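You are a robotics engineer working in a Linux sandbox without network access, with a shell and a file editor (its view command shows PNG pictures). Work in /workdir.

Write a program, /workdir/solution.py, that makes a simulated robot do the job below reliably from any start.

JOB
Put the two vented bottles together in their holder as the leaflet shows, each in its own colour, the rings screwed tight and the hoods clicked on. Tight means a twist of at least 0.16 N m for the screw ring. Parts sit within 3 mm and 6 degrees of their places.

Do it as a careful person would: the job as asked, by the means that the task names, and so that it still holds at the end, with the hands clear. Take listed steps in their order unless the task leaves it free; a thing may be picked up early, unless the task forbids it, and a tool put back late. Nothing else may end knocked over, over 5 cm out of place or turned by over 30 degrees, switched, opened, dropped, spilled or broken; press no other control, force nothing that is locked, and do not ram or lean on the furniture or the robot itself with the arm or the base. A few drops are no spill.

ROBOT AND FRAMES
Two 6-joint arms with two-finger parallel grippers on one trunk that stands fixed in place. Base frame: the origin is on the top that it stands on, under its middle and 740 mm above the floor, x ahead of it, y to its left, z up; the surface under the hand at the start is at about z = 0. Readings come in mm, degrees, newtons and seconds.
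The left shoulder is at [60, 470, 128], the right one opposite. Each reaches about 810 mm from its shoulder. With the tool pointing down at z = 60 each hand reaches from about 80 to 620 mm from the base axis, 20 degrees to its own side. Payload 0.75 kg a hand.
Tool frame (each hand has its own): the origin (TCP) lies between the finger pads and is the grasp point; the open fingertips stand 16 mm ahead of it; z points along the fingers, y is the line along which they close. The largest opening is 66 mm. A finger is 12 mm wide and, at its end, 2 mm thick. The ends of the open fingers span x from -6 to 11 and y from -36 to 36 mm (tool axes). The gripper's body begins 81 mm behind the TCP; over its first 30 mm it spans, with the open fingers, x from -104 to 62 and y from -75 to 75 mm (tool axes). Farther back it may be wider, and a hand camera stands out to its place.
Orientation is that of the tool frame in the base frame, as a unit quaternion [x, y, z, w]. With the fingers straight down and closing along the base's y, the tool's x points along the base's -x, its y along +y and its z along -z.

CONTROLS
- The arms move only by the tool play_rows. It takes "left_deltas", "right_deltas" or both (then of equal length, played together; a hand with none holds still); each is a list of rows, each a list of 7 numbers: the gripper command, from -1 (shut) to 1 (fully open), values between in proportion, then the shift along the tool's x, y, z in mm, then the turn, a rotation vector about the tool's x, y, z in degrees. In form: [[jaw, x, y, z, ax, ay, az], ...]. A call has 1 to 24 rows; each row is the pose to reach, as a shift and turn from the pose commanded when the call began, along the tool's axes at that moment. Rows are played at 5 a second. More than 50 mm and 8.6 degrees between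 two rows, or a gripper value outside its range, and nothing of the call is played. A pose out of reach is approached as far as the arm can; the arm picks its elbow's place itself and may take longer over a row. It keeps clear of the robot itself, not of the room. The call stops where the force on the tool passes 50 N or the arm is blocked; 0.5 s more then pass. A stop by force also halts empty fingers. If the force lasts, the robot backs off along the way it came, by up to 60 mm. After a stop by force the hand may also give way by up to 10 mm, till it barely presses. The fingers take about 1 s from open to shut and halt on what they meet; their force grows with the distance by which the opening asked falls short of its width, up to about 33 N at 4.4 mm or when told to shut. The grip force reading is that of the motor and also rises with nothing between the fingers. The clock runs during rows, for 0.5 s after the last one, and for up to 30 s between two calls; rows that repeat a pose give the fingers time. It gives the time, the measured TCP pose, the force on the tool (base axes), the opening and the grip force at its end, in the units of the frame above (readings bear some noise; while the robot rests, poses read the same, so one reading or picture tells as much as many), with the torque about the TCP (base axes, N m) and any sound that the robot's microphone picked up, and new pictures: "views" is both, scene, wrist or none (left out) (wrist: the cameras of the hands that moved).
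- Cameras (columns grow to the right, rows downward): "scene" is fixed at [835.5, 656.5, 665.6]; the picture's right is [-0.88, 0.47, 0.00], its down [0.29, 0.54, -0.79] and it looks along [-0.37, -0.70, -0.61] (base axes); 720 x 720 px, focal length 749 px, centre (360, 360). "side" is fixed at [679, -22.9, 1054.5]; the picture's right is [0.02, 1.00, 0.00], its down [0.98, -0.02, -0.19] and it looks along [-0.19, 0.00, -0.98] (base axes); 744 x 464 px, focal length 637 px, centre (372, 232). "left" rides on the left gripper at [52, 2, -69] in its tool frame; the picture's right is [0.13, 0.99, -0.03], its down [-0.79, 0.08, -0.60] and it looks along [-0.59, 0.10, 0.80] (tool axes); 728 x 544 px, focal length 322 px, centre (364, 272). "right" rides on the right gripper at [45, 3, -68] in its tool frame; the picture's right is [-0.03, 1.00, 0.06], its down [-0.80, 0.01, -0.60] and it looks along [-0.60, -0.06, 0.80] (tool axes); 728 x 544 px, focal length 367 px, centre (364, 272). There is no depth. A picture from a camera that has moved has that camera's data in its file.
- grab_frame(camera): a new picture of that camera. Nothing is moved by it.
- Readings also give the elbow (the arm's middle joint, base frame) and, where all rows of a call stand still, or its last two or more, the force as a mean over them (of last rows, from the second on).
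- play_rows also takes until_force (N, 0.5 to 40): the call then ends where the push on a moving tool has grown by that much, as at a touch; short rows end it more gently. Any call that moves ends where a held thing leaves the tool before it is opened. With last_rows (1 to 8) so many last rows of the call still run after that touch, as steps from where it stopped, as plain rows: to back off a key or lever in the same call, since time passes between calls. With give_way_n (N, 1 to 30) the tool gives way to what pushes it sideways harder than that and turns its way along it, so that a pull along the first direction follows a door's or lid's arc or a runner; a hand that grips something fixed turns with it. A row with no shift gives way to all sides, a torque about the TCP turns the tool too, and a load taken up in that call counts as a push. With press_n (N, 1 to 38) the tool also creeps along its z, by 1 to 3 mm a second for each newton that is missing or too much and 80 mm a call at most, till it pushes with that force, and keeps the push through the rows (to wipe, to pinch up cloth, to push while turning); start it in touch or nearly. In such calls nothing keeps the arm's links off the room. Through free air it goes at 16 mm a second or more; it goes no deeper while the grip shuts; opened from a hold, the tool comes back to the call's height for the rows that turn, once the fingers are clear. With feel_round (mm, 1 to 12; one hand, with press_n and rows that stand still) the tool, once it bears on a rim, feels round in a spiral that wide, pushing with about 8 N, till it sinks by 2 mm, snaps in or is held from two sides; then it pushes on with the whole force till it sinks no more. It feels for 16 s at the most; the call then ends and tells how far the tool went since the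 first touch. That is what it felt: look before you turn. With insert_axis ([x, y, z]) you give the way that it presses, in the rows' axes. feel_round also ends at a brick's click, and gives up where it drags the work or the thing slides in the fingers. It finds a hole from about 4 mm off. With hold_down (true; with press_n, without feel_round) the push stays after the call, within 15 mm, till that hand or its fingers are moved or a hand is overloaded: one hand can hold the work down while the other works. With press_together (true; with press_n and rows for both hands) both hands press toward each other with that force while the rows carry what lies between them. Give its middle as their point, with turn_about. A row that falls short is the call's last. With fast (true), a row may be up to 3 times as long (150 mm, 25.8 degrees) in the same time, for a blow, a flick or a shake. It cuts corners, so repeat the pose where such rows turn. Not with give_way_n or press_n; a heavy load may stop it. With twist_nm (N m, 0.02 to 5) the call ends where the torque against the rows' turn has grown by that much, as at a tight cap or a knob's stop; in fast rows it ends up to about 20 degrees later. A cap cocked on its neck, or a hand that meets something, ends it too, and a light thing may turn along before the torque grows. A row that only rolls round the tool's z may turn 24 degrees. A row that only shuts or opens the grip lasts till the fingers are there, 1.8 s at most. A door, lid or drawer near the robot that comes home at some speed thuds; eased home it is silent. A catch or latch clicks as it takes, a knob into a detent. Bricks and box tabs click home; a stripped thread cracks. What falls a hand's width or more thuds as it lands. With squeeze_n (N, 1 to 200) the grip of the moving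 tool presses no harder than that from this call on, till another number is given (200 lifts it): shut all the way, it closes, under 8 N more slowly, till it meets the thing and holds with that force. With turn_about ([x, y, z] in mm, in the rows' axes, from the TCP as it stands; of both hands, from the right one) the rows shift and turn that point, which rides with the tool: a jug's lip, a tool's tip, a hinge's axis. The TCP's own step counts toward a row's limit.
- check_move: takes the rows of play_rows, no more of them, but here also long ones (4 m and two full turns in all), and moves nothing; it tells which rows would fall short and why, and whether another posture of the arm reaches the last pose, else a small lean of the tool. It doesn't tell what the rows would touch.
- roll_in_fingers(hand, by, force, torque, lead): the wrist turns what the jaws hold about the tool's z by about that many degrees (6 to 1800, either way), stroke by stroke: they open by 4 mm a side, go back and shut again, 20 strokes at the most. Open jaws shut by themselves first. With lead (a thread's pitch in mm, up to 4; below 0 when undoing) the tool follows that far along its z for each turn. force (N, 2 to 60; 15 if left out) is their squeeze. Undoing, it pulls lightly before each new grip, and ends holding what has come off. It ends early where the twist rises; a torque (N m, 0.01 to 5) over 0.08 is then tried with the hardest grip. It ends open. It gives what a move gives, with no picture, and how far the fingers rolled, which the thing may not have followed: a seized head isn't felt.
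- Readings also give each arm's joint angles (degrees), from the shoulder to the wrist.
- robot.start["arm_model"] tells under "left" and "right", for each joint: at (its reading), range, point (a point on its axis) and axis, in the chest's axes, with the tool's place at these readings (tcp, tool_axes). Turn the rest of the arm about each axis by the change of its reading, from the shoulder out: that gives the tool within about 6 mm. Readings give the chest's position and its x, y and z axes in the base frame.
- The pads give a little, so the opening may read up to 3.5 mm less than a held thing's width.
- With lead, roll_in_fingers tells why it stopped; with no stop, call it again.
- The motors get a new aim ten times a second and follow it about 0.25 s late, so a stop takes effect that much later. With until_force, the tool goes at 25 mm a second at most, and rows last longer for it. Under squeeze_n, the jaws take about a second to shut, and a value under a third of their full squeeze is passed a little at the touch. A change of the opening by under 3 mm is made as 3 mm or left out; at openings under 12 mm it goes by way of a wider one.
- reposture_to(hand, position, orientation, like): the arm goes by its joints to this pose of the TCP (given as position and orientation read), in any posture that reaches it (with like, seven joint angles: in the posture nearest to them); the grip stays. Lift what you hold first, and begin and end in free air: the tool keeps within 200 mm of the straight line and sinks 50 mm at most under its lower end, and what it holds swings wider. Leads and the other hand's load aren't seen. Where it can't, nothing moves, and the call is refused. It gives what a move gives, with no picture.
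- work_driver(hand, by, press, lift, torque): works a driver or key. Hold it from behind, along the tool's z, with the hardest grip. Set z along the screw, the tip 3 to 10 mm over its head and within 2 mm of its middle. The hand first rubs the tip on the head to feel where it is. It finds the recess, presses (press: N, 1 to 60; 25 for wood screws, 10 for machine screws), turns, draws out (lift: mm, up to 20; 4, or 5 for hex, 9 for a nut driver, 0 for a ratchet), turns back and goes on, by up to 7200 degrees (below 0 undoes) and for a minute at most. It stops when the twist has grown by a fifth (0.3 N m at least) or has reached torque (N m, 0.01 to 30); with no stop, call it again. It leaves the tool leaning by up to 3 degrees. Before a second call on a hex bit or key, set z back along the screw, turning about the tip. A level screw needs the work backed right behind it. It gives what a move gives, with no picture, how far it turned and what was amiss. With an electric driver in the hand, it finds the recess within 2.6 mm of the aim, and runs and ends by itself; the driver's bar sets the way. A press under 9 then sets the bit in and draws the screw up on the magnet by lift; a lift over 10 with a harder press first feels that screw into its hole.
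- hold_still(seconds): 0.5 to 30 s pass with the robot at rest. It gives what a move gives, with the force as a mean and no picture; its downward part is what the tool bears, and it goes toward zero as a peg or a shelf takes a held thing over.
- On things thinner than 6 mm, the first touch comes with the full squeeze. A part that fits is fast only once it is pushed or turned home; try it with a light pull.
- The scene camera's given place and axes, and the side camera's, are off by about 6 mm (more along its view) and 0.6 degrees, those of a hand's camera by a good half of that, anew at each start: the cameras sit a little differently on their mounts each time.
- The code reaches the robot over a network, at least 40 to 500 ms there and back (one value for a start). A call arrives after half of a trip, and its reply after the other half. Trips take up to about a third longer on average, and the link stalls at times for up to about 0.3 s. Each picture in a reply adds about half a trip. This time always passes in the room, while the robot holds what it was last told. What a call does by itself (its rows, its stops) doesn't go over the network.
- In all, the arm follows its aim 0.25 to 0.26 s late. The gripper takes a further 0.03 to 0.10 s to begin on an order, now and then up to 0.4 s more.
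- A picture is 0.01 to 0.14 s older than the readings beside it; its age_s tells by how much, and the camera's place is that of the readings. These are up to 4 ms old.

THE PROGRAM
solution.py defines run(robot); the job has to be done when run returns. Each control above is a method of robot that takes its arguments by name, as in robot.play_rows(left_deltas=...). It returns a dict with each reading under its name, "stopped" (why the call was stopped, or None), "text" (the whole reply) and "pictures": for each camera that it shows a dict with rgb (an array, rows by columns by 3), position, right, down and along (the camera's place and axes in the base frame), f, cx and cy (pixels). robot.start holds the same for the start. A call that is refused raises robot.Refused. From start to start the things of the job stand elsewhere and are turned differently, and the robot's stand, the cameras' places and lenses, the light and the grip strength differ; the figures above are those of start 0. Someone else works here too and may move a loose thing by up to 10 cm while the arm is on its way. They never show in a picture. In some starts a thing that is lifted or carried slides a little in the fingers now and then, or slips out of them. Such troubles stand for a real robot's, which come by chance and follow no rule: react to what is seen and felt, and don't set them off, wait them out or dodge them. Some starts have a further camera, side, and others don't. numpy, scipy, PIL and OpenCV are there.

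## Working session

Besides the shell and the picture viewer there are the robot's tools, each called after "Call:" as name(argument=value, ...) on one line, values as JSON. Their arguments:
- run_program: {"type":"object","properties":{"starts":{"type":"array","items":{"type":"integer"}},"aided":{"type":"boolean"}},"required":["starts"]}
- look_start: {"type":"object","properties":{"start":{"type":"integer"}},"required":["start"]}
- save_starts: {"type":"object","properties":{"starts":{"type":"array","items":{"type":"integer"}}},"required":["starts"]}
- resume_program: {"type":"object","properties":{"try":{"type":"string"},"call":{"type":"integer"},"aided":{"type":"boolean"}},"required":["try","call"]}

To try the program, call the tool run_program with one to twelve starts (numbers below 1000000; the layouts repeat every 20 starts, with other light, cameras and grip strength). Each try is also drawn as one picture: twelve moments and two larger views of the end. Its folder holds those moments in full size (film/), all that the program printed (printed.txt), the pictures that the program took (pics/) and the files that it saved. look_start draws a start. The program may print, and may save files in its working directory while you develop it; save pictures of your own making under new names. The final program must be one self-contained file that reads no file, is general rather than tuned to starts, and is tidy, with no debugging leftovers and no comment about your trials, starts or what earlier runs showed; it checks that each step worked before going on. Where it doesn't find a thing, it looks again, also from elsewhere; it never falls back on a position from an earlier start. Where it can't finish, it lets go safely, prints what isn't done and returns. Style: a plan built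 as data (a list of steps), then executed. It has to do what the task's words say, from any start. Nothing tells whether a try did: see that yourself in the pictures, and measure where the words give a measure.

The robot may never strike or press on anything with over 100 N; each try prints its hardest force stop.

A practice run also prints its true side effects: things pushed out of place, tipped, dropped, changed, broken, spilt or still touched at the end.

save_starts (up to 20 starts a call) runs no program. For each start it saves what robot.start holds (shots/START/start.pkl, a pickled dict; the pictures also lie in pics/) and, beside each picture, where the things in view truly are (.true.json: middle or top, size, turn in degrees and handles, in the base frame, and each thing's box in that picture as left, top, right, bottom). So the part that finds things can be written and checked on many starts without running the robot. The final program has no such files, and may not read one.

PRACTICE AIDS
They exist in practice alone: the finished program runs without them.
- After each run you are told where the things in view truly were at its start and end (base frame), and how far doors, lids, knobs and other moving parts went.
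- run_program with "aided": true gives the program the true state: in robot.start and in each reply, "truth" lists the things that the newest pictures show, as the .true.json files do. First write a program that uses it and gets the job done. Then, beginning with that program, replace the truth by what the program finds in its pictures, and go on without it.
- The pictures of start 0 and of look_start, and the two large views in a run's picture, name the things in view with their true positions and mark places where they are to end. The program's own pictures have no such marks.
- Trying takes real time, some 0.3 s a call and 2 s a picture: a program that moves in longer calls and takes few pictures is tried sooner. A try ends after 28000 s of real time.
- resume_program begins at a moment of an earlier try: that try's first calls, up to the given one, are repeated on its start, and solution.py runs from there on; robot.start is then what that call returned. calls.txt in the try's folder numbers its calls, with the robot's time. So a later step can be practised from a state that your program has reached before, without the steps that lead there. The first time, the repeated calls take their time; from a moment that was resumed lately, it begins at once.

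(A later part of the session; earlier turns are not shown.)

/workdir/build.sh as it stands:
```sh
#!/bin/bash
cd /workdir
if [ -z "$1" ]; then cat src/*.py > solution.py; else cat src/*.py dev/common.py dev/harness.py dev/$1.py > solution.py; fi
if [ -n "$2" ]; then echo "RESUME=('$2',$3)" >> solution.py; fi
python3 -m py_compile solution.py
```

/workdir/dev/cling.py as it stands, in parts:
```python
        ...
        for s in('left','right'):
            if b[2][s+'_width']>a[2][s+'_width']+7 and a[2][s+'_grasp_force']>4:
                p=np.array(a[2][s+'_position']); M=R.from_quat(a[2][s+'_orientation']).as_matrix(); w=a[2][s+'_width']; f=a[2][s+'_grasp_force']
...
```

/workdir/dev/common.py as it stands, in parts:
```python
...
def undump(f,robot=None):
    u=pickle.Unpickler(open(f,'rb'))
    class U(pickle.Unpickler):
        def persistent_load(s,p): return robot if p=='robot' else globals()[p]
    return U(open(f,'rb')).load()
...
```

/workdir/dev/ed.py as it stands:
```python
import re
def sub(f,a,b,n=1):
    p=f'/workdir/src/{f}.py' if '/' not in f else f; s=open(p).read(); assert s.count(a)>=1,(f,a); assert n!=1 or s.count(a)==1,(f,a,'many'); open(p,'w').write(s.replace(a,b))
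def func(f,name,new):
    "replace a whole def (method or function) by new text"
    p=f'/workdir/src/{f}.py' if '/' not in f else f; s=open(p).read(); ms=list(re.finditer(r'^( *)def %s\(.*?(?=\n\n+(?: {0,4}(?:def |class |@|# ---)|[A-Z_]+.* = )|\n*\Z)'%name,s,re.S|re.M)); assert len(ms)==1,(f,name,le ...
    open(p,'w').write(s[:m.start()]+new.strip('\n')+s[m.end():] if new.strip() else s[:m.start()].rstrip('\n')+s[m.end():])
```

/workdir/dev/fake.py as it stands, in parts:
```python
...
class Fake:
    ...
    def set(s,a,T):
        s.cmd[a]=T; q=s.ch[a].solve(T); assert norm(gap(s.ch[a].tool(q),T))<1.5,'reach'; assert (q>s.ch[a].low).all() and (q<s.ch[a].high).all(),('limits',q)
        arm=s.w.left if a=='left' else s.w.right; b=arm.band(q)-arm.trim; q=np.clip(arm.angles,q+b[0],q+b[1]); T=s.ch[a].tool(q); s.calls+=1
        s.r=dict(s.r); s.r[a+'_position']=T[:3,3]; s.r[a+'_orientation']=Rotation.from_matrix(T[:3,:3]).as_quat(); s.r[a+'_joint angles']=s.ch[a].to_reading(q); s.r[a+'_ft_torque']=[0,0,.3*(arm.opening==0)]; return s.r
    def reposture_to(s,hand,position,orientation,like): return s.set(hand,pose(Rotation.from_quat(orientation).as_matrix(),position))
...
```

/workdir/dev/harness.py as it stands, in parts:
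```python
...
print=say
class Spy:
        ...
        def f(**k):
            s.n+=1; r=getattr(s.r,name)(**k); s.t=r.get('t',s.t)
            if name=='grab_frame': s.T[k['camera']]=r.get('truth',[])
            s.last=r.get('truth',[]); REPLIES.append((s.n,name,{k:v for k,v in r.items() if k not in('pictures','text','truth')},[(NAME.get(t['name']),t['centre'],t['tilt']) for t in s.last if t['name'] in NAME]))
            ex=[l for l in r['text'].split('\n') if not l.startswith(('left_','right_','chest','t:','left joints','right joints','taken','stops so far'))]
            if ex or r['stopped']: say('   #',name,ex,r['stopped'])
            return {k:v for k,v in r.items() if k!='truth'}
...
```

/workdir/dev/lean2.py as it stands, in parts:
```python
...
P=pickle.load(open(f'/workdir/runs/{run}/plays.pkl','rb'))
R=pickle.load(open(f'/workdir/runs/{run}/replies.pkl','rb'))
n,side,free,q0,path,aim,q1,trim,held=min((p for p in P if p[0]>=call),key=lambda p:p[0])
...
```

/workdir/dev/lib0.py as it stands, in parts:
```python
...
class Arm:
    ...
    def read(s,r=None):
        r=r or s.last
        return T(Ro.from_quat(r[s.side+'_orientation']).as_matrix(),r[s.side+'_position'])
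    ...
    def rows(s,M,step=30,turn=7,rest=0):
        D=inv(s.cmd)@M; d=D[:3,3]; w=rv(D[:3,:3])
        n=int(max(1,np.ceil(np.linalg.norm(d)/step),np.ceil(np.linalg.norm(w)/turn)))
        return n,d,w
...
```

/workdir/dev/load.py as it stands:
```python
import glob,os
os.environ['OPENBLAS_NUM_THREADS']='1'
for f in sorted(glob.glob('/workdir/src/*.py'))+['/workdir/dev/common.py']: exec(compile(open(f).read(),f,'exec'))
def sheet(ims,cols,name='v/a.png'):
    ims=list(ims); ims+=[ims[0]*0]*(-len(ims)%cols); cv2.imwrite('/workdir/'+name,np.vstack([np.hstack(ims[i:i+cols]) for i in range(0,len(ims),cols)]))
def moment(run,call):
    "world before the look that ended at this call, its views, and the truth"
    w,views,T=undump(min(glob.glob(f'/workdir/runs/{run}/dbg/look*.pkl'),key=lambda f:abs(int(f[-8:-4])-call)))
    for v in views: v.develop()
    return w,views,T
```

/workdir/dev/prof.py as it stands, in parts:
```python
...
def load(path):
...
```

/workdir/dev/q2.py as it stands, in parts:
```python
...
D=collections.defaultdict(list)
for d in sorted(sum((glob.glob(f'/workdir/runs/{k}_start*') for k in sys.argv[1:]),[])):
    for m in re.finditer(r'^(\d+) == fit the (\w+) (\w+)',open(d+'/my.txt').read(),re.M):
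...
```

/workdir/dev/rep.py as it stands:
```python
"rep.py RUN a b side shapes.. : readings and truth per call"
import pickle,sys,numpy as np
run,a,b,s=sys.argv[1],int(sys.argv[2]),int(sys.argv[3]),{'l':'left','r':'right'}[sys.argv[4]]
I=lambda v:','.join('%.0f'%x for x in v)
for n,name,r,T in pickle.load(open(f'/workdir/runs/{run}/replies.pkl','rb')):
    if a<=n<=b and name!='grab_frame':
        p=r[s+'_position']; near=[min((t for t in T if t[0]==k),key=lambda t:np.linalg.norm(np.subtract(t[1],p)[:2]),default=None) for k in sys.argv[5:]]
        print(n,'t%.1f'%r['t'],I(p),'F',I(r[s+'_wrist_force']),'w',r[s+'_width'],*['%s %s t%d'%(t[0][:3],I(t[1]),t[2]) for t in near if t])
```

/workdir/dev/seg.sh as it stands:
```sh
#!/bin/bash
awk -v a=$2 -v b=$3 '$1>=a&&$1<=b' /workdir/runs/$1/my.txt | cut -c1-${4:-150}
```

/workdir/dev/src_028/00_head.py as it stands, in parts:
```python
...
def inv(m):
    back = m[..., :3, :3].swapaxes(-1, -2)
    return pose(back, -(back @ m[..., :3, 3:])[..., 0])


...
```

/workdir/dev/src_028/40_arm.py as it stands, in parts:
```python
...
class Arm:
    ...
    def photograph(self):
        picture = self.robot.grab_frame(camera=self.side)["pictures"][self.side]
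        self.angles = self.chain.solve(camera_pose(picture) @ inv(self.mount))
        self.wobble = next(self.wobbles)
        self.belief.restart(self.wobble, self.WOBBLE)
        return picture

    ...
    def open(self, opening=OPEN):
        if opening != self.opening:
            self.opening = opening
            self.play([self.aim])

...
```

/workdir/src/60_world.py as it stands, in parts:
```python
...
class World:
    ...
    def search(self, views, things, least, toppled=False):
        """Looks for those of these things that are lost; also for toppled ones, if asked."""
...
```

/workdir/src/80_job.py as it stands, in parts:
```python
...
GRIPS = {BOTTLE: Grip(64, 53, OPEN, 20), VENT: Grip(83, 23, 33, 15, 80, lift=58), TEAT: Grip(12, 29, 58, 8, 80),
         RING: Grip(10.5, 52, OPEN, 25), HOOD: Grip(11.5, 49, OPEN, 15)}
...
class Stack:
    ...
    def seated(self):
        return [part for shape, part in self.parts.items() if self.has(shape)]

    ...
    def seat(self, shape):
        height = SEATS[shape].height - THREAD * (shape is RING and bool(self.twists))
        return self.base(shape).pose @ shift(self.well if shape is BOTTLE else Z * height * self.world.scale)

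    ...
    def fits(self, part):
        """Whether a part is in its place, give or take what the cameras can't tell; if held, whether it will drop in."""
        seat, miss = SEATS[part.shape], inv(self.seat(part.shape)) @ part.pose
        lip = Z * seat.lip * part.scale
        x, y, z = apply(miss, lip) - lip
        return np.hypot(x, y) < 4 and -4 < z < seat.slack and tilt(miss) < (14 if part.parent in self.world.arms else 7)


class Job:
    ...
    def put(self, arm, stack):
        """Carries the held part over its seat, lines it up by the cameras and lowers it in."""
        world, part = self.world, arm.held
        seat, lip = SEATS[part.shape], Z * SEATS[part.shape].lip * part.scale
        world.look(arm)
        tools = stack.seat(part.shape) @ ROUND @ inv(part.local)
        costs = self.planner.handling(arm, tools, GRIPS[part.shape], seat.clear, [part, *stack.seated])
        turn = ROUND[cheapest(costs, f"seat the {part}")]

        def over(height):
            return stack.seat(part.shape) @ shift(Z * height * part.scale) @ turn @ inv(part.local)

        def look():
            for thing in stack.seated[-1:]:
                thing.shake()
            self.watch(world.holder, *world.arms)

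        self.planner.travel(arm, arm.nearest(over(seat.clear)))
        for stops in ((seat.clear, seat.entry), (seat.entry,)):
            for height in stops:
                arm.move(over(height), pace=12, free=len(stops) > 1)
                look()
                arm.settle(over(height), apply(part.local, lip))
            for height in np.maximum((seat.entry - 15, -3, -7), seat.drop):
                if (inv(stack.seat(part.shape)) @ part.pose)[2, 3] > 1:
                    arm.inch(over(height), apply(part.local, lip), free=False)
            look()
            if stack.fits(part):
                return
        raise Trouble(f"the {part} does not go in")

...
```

```bash
cd /workdir; grep "Trouble" runs/034*/my.txt | cut -c10-90; for x in $(grep "hood does not sit" runs/034*/my.txt | sed 's#runs/##; s#/my.txt:#:#; s/ Trouble: the /:/; s/ hood.*//'); do IFS=: read r c col <<< "$x"; s=r; [ $col = orange ] && s=l; echo "--- $r"; dev/seg.sh $r $((c-48)) $((c)) 120 | grep "shut\|fits\|MISF\|look . hoo" | tail -11 | head -8;  done
```

```text
start105/my.txt:238 Trouble: the fingers missed the latex teat
start105/my.txt:308 Trouble: the teal ring has moved
start110/my.txt:543 Trouble: the teal hood does not sit in its place
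start110/my.txt:576 Trouble: the teal hood does not go in
start112/my.txt:516 Trouble: the teal hood does not sit in its place
start114/my.txt:56 Trouble: the holder has moved
start115/my.txt:58 Trouble: the holder has moved
start116/my.txt:580 Trouble: the orange hood does not sit in its place
start118/my.txt:526 Trouble: the teal hood does not sit in its place
--- 034_start110
512   look l hoo 1.2/0.72 [-2.8,1.0,0.6 t4/6] rin 0.5/0.98 [-3.0,1.4,0.2 t1/0] rin 0.9/0.47 [-4.4,1.5,1.6 t2/0]
512   fits teal hood -3.3,0.5,2.7 t4.0 1.2/0.72
515   look r hoo 0.5/0.74 [-3.9,0.2,0.7 t4/6] rin 0.2/0.95 [-3.6,-0.2,0.2 t1/0] bot 1.0/0.91 [-3.7,-0.1,0.7 t0/0]
517   look r hoo 0.5/0.72 [-3.8,0.3,0.7 t4/6] rin 0.2/0.94 [-3.5,-0.1,0.2 t1/0] bot 1.0/0.86 [-3.7,-0.1,0.7 t0/0]
532   look r hoo 0.8/0.13 [1.5,7.0,-0.0 t1/19] rin 0.5/0.67 [-4.1,-0.5,0.3 t1/0] bot 1.7/0.80 [-4.4,-0.6,0.7 t0/0]
534   look r hoo 0.9/0.40 [-0.4,1.4,-4.5 t3/19] rin 0.2/0.99 [-4.0,-0.6,0.2 t1/0] bot 1.5/0.84 [-4.2,-0.5,0.6 t0/0]
537   look r hoo 0.5/0.23 [-0.6,1.4,-4.3 t3/19] rin 0.2/0.85 [-3.9,-0.6,0.2 t1/0] lea 0.8/0.74 [-4.7,-0.0,2.3 t0/0]
543   look r hoo 0.5/0.71 [-0.9,0.9,-3.5 t4/19] lea 0.3/0.95 [-4.7,-0.0,2.4 t0/0] bot 0.9/0.88 [-4.3,-0.5,0.6 t0/0]
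--- 034_start112
501   look l hoo 0.8/0.52 [-0.2,3.3,1.6 t1/1] rin 0.5/0.95 [0.2,2.5,0.4 t0/0] bot 1.0/0.91 [-0.1,3.0,1.5 t1/0]
501   fits teal hood -1.5,-0.2,5.3 t0.3 0.8/0.52
505   look l hoo 1.1/0.59 [1.7,10.4,-1.7 t3/20] rin 0.3/0.96 [0.4,2.0,0.5 t0/0] rin 0.9/0.47 [0.0,3.1,2.0 t1/0]
507   look l hoo 1.1/0.67 [1.5,8.8,-1.3 t4/20] rin 0.3/0.96 [0.5,1.6,0.7 t0/0] rin 0.9/0.50 [-0.0,3.2,2.0 t1/0]
507   MISFIT teal hood -3.9,2.3,-1.8 t4.1 1.1/0.67
510   look r hoo 0.3/0.03 [1.5,8.6,-1.4 t4/20] bot 1.0/0.86 [0.3,2.1,1.7 t1/0] lea 0.8/0.75 [-0.5,1.1,1.9 t0/0]
513   look r hoo 0.3/0.10 [1.5,8.6,-1.5 t4/20] lea 0.4/0.93 [-0.5,1.1,1.9 t0/0] bot 1.0/0.87 [0.1,1.8,1.6 t1/0]
516   look r hoo 0.4/0.23 [1.4,8.6,-1.5 t4/20] rin 0.2/0.91 [0.3,1.5,0.5 t0/0] lea 0.3/0.97 [-0.5,1.1,1.9 t0/0]
--- 034_start116
557   look l hoo 0.9/0.71 [-2.3,0.7,3.1 t1/2] rin 0.4/0.87 [-2.1,1.0,2.8 t2/0] bot 1.3/0.94 [-2.0,0.8,3.1 t1/0]
564   look l hoo 0.8/0.54 [-2.4,0.9,4.1 t1/1] rin 0.4/0.93 [-1.5,1.4,2.8 t2/0] bot 1.3/0.97 [-1.7,0.6,3.0 t1/0]
564   fits orange hood 1.6,0.4,6.0 t0.5 0.8/0.54
568   look l hoo 1.1/0.35 [-0.5,-8.7,4.4 t1/19] rin 0.4/0.82 [-2.6,0.8,2.8 t3/0] hoo 0.9/0.69 [-1.6,2.5,2.4 t1/0]
570   look l hoo 1.1/0.34 [-0.6,-8.7,4.7 t0/19] rin 0.4/0.84 [-2.6,0.8,2.7 t3/0] hoo 0.9/0.69 [-1.6,2.5,2.4 t1/0]
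574   look l hoo 0.4/0.18 [-0.7,-8.8,4.7 t0/19] lea 0.4/0.99 [-2.9,-0.2,4.7 t0/0] rin 0.1/0.94 [-2.7,0.8,2.7 t3/0]
577   look l hoo 0.4/0.04 [-0.6,-8.8,4.7 t0/19] rin 0.2/0.90 [-2.7,0.8,2.7 t3/0] lea 0.3/0.96 [-2.9,-0.2,4.7 t0/0]
580   look l hoo 0.4/0.06 [-0.6,-8.8,4.7 t0/19] rin 0.2/0.50 [-2.6,0.9,2.6 t3/0] lea 0.6/0.78 [-2.8,-0.2,4.7 t0/0]
--- 034_start118
504   look l hoo 0.7/0.58 [-4.7,4.7,1.3 t2/1] rin 0.6/0.96 [-4.2,2.9,1.1 t1/0] bot 2.0/0.94 [-4.1,3.2,2.0 t1/0]
511   look l hoo 0.8/0.50 [-4.7,4.3,0.4 t1/2] rin 0.6/0.96 [-4.1,3.3,0.9 t0/0] bot 1.9/0.92 [-4.0,3.6,1.9 t1/0]
511   fits teal hood -0.1,-1.5,6.5 t0.3 0.8/0.50
515   look l hoo 1.1/0.09 [-15.4,10.0,0.2 t1/23] rin 0.5/0.92 [-3.9,2.9,1.0 t1/0] rin 0.9/0.45 [-5.2,2.3,2.0 t2/0]
517   look l hoo 1.1/0.08 [-15.4,10.0,0.2 t1/23] rin 0.5/0.92 [-3.8,2.8,1.0 t1/0] rin 0.9/0.45 [-5.2,2.4,2.0 t3/0]
520   look r hoo 0.4/0.10 [-15.4,10.1,0.2 t1/23] rin 0.2/0.80 [-3.9,3.0,1.0 t1/0] bot 1.0/0.84 [-4.1,3.4,1.9 t1/0]
523   look r hoo 0.5/0.13 [-15.5,10.0,0.1 t1/23] rin 0.2/0.91 [-4.0,3.0,0.9 t1/0] bot 1.0/0.94 [-4.3,3.4,1.8 t1/0]
526   look r hoo 0.4/0.14 [-15.5,9.9,-0.0 t1/23] rin 0.2/1.00 [-4.1,3.0,0.9 t1/0] lea 0.2/0.98 [-6.3,1.7,2.4 t0/0]
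```

```bash
cd /workdir && cat > dev/hoods.py <<'E'
"hoods.py RUNNO..: each release of a hood over a ring: offset from the ring (tool x,y; up) before relax, at release, after opening, after retreat"
import pickle,sys,glob,numpy as np
from scipy.spatial.transform import Rotation as R
norm=np.linalg.norm; rows=[]
for d in sorted(sum((glob.glob(f'/workdir/runs/{k}_start*') for k in sys.argv[1:]),[])):
    try: P=[x for x in pickle.load(open(d+'/replies.pkl','rb')) if x[1]!='grab_frame']
    except Exception: continue
    for z,a,b,c in zip(P,P[1:],P[2:],P[3:]):
        for s in('left','right'):
            if b[2][s+'_width']>a[2][s+'_width']+7 and 4<a[2][s+'_grasp_force']<21 and a[2][s+'_width']>40:
                p=np.array(a[2][s+'_position']); M=R.from_quat(a[2][s+'_orientation']).as_matrix()
                near=lambda x,k:min((u for u in x[3] if u[0]==k),key=lambda u:norm(u[1]-p),default=None)
                if not all(near(x,k) for x in (z,a,b,c) for k in ('hood','ring')) or norm(near(a,'hood')[1]-p)>25 or norm(near(a,'ring')[1]-p)>60 or p[2]<100: continue
                y=M[:,1]*(1,1,0); y/=norm(y); f=np.cross(y,(0,0,1)); f*=np.sign(f@M[:,2]); B=np.array([f,y,(0,0,1)])
                rows.append((d[-12:].replace('_start',':'),b[0],np.degrees(np.arccos(-M[2,2])),z[2][s+'_wrist_force'][2],[(*(B@np.subtract(near(x,'hood')[1],near(x,'ring')[1])),near(x,'hood')[2]) for x in (z,a,b,c)]))
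show=lambda r:print(r[0],r[1],'lean %.0f F%.0f'%r[2:4],' | '.join('%.0f,%.0f,%.0f t%d'%q for q in r[4]))
bad=[r for r in rows if r[4][3][3]>4]; good=[r for r in rows if r[4][3][3]<=4]
for r in bad: show(r)
print(len(bad),'bad',len(good),'good')
for r in good[::max(1,len(good)//12)]: show(r)
E
python3 dev/hoods.py 026 031 033 034
```

```text
034:110 507 lean 31 F0 2,-0,30 t1 | 1,0,30 t1 | 2,-4,28 t6 | 2,-4,28 t6
034:112 502 lean 29 F2 3,-0,29 t1 | 3,-0,29 t1 | 10,-8,25 t20 | 10,-8,25 t20
034:113 497 lean 3 F0 -5,1,37 t0 | -4,1,32 t1 | -5,-1,29 t6 | -5,-1,29 t6
034:116 565 lean 4 F2 1,-2,29 t1 | 1,-3,29 t1 | -0,-10,29 t2 | -0,-12,25 t19
034:118 512 lean 32 F-3 2,-1,33 t1 | 3,1,34 t2 | 13,6,28 t23 | 13,6,28 t23
5 bad 69 good
/026:70 486 lean 31 F-1 0,0,30 t1 | 0,0,28 t1 | 0,0,26 t0 | 0,0,26 t0
/026:73 584 lean 8 F-1 -1,0,39 t3 | 0,0,30 t2 | 0,0,27 t0 | 0,0,27 t0
/026:76 496 lean 9 F1 0,0,34 t2 | 0,0,27 t1 | 0,0,26 t0 | 0,0,26 t0
/026:78 559 lean 31 F2 1,0,34 t2 | 0,0,31 t2 | -0,1,28 t0 | -0,1,28 t0
/031:92 472 lean 28 F0 0,0,28 t1 | 1,-0,28 t1 | 0,0,25 t0 | 0,0,25 t0
/031:95 585 lean 1 F-0 -1,1,33 t2 | 1,1,25 t1 | 0,0,25 t0 | 0,0,25 t0
/031:98 511 lean 29 F0 2,0,36 t1 | -0,-1,29 t1 | 0,0,28 t0 | 0,0,28 t0
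033:101 632 lean 10 F-1 -1,-1,28 t1 | -1,-1,26 t1 | 0,0,26 t0 | 0,0,26 t0
033:104 511 lean 30 F-0 3,-0,39 t1 | 3,-0,32 t1 | 0,0,28 t0 | 0,0,28 t0
033:107 587 lean 30 F1 2,0,31 t0 | 1,-0,29 t1 | 0,0,25 t0 | 0,0,25 t0
034:105 582 lean 41 F3 2,-0,28 t1 | 0,0,28 t1 | 0,0,26 t0 | 0,0,26 t0
034:112 611 lean 30 F-2 -1,-0,26 t1 | -1,-0,26 t1 | 1,0,25 t0 | 1,0,25 t0
034:115 532 lean 11 F-0 -2,1,27 t2 | -0,-1,28 t2 | 1,-0,25 t0 | 1,-0,25 t0
034:118 547 lean 21 F0 1,1,33 t4 | 1,-1,33 t4 | 0,0,28 t0 | 0,0,28 t0
```

```bash
cd /workdir; python3 - <<'E'
s=open('dev/hoods.py').read()
s=s.replace("rows.append((d[-12:].replace('_start',':'),b[0],","m=[m for m in re.finditer(r'^(\\d+) +fits \\w+ hood (\\S+)',open(d+'/my.txt').read(),re.M) if b[0]-4<int(m[1])<b[0]]; e=np.array(m[-1][2].split(','),float) if m else np.zeros(3); EST[d[-12:].replace('_start',':'),b[0]]=(norm(e[:2]),e[2])\n                rows.append((d[-12:].replace('_start',':'),b[0],").replace("rows=[]","rows=[]; EST={}; import re")
s=s[:s.index("for r in bad")]+'''for k in (bad,good): print(len(k),' '.join('%.1f/%.1f(%.0f/%.0f)'%(*EST[r[:2]],norm(r[4][1][:2]),r[4][1][2]-r[4][3][2]) for r in sorted(k,key=lambda r:EST[r[:2]][1])))
for r in bad: show(r)
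'''
open('dev/hoods.py','w').write(s)
E
python3 dev/hoods.py 026 031 033 034 | head -2; dev/seg.sh 034_start112 490 501 140; python3 dev/rep.py 034_start112 490 502 r hood ring; dev/seg.sh 034_start116 556 564 140;  python3 dev/rep.py 034_start116 554 565 l hood ring
```

```text
5 0.5/4.5(4/3) 1.5/5.3(3/4) 0.7/5.6(1/2) 1.6/6.0(3/4) 1.5/6.5(3/6)
69 0.1/1.4(1/0) 0.7/1.4(0/1) 0.6/1.7(1/1) 0.6/1.8(1/1) 0.4/1.8(0/1) 0.9/2.1(1/0) 0.3/2.1(0/1) 0.3/2.2(0/1) 0.3/2.2(0/0) 0.5/2.2(1/0) 0.7/2.2(1/0) 0.2/2.4(1/2) 0.7/2.4(0/1) 0.6/2.4(1/1) 0.8/2.5(1/2) 0.3/2.6(1/2) 1.2/2.6(1/1) 0.6/2.7(2/2) 0.4/2.8(0/1) 0.2/2.8(1/2) 1.6/2.9(0/2) 1.9/2.9(0/2) 1.1/3.0(0/1) 0.2/3.0(0/2) 0.4/3.1(0/2) 0.7/3.1(1/2) 0.9/3.2(0/3) 1.3/3.3(1/1) 0.8/3.6(1/3) 1.2/3.6(1/3) 0.2/3.6(0/2) 0.6/3.6(2/3) 0.6/3.7(0/3) 0.0/3.8(1/3) 0.3/3.8(1/2) 0.6/3.8(1/3) 0.8/3.9(1/3) 0.3/4.0(1/3) 0.3/4.0(1/2) 0.5/4.0(1/2) 0.6/4.0(0/3) 0.4/4.1(2/4) 0.3/4.1(1/2) 1.0/4.2(1/3) 1.0/4.2(1/4) 1.1/4.2(2/3) 0.6/4.3(1/2) 0.5/4.5(1/4) 0.6/4.6(1/5) 0.6/4.6(1/4) 1.1/4.7(3/4) 0.8/4.7(1/4) 0.6/4.7(1/3) 0.8/4.8(1/4) 0.2/4.8(2/5) 0.3/4.8(1/5) 0.3/4.9(1/3) 0.1/5.0(3/4) 1.4/5.0(1/3) 0.3/5.1(0/3) 0.6/5.1(0/3) 0.3/5.1(0/3) 0.6/5.2(0/4) 1.9/5.2(2/4) 0.1/5.3(1/3) 0.3/5.6(2/5) 2.1/5.9(1/2) 0.9/6.2(2/4) 0.3/6.8(0/6)
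490   settle 1 -1.4,1.0,1.9 -> -0.3,-0.5,-1.9,-0.3,0.3
493   look l hoo 0.8/0.49 [-0.4,3.5,0.9 t1/1] rin 0.5/0.90 [0.1,2.7,0.5 t0/0] bot 1.0/0.91 [-0.2,3.3,1.6 t1/0]
496   settle 3 -1.8,0.8,1.1 -> -0.5,0.7,1.8,-0.1,0.1
501   look l hoo 0.8/0.52 [-0.2,3.3,1.6 t1/1] rin 0.5/0.95 [0.2,2.5,0.4 t0/0] bot 1.0/0.91 [-0.1,3.0,1.5 t1/0]
501   fits teal hood -1.5,-0.2,5.3 t0.3 0.8/0.52
490 t885.4 402,-330,252 F 5,3,2 w 66.0 hoo 581,-340,20 t0 rin 400,-66,101 t0
491 t887.9 402,-330,252 F 6,3,2 w 66.0 hoo 581,-340,20 t0 rin 400,-66,101 t0
494 t890.5 402,-330,252 F 5,3,2 w 66.0 hoo 581,-340,20 t0 rin 400,-66,101 t0
495 t891.7 402,-330,252 F 5,3,2 w 66.0 hoo 581,-340,20 t0 rin 400,-66,101 t0
496 t892.9 402,-330,252 F 5,3,3 w 66.0 hoo 581,-340,20 t0 rin 400,-66,101 t0
497 t894.6 402,-330,252 F 5,2,3 w 66.0 hoo 581,-340,20 t0 rin 400,-66,101 t0
498 t895.8 402,-330,252 F 5,4,2 w 66.0 hoo 581,-340,20 t0 rin 400,-66,101 t0
499 t897.0 402,-330,252 F 6,3,1 w 66.0 hoo 581,-340,20 t0 rin 400,-66,101 t0
502 t899.9 402,-330,252 F 5,3,2 w 66.0 hoo 581,-340,20 t0 rin 400,-66,101 t0
557   look l hoo 0.9/0.71 [-2.3,0.7,3.1 t1/2] rin 0.4/0.87 [-2.1,1.0,2.8 t2/0] bot 1.3/0.94 [-2.0,0.8,3.1 t1/0]
559   settle 2 -0.9,0.5,-0.6 -> -0.1,0.7,2.0,-0.4,-0.6
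564   look l hoo 0.8/0.54 [-2.4,0.9,4.1 t1/1] rin 0.4/0.93 [-1.5,1.4,2.8 t2/0] bot 1.3/0.97 [-1.7,0.6,3.0 t1/0]
564   fits orange hood 1.6,0.4,6.0 t0.5 0.8/0.54
554 t980.0 375,41,179 F 0,-2,2 w 46.5 hoo 383,49,173 t2 rin 383,48,101 t0
555 t982.5 375,42,141 F 2,-2,2 w 47.9 hoo 382,50,135 t2 rin 383,48,101 t0
558 t985.2 376,41,140 F 6,-7,1 w 47.9 hoo 383,49,133 t2 rin 383,48,101 t0
559 t986.4 375,42,144 F 7,-10,2 w 47.9 hoo 383,50,138 t2 rin 383,48,101 t0
560 t988.0 375,41,136 F -3,4,2 w 47.9 hoo 383,50,130 t1 rin 383,47,101 t0
561 t989.2 375,41,136 F 3,-4,2 w 47.9 hoo 383,50,130 t1 rin 383,48,101 t0
562 t990.4 375,41,136 F 3,-4,2 w 47.9 hoo 383,50,130 t1 rin 383,47,101 t0
565 t993.2 375,41,136 F 3,-4,0 w 66.1 hoo 379,58,130 t2 rin 383,49,101 t1
```

```bash
cd /workdir && python3 - <<'E'
import sys; sys.path.insert(0,'dev')
from ed import *
sub('80_job','''        """Carries the held part over its seat, lines it up by the cameras and lowers it in."""
''','''        """Carries the held part over its seat, lines it up by the cameras and lowers it in; anew, if it stays high."""
''')
sub('80_job','''        def look():
            for thing in stack.seated[-1:]:''','''        def standing():
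            return (inv(stack.seat(part.shape)) @ part.pose)[2, 3]

        def look():
            for thing in stack.seated[-1:]:''')
sub('80_job','''        for stops in ((seat.clear, seat.entry), (seat.entry,)):
''','''        for stops, highest in (((seat.clear, seat.entry), 4.4), ((seat.entry,), 4.8), ((seat.entry,), seat.slack)):
''')
sub('80_job','''                if (inv(stack.seat(part.shape)) @ part.pose)[2, 3] > 1:
''','''                if standing() > 1:
''')
sub('80_job','''            if stack.fits(part):
                return
        raise''','''            if stack.fits(part) and standing() < highest:
                return
        raise''')
E
dev/seg.sh 034_start105 228 240 150 | tail -8; python3 dev/rep.py 034_start105 234 238 r teat | tail -4; ./build.sh e9
```

```text
233   look r tea 1.0/0.99 [5.5,0.6,2.3 t0/0] tra 0.4/0.82 [4.9,1.2,4.5 t0/0] rin 0.6/0.98 [4.5,0.4,1.5 t1/0]
235   look r tea 1.0/0.96 [5.5,0.6,2.3 t0/0] rin 0.4/0.97 [4.4,0.4,1.4 t1/0] tra 0.3/0.89 [4.9,1.2,4.4 t0/0]
237   settle 0 0.6,0.0,-0.9 -> 0.6,0.0,-0.9,-0.0,-0.0
238   shut r 32.8 lean 10 [ 26 -56  89  -1  48  -7]
238 Trouble: the fingers missed the latex teat
234 t492.7 466,-281,51 F 2,-0,3 w 66.0 tea 468,-276,21 t0
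236 t494.2 466,-280,50 F 1,-0,2 w 58.4 tea 468,-276,21 t0
237 t496.2 470,-277,22 F 2,-0,2 w 58.4 tea 468,-276,21 t0
238 t498.7 470,-277,20 F 1,-1,4 w 32.8 tea 468,-275,21 t0
```

```bash
cd /workdir/dev && cat > q3.py <<'E'
from load import *
import collections
D=collections.defaultdict(list)
for d in sorted(sum((glob.glob(f'/workdir/runs/{k}_start*') for k in sys.argv[1:]),[])):
    js=sorted(glob.glob(d+'/dbg/job*.pkl')); s=undump(js[-1]).world.scale; k=None
    for l in open(d+'/my.txt'):
        if '==' in l: m=re.search(r'== fit the \w+ (\w+)',l); k=m and m[1]
        if k and (m:=re.search(r'shut \w (\S+)',l)) and float(m[1])>12: D[k].append(float(m[1])-GRIPS[globals()[k.upper()]].width*s)
for k,v in D.items(): print(k,len(v),np.percentile(v,[0,5,50,95,100]))
E
python3 q3.py 026 031 033 034
```

```text
bottle 78 [-2.1 -1.8 -1.2 -0.6 -0.4]
vent 80 [-0.4 -0.0  0.4  1.0 16.4]
teat 79 [-1.8 -0.5  0.8  1.9  5.2]
ring 97 [-0.9 -0.7 -0.2  0.3  0.3]
hood 74 [-1.8 -1.5 -0.8  0.5  1.5]
```

```bash
cd /workdir && ./build.sh && rm -rf dev/src_035 && cp -r src dev/src_035 && wc -l solution.py && grep -n "truth\|open(\"\|open('\|pickle\|say(\|TODO\|import " solution.py; sed -n 1,22p solution.py; python3 -m pyflakes solution.py 2>&1 | head; awk 'length>125' solution.py | wc -l
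```

```text
1979 solution.py
7:import copy
8:import itertools
9:from dataclasses import dataclass
10:from functools import partial
11:from typing import Callable
13:import cv2
14:import numpy as np
15:from scipy.spatial import cKDTree
16:from scipy.spatial.transform import Rotation
"""Puts two vented bottles together in their holder.

The hands' cameras are matched against the outlines of the known shapes. That gives the places of
the things and, at the same time, the errors of the arms. Lengths are in mm and angles in degrees.
Poses are 4 x 4 matrices in the base frame, or stacks of them.
"""
import copy
import itertools
from dataclasses import dataclass
from functools import partial
from typing import Callable

import cv2
import numpy as np
from scipy.spatial import cKDTree
from scipy.spatial.transform import Rotation


class Trouble(Exception):
    """A step did not work out."""


python3.13: No module named pyflakes
1
```

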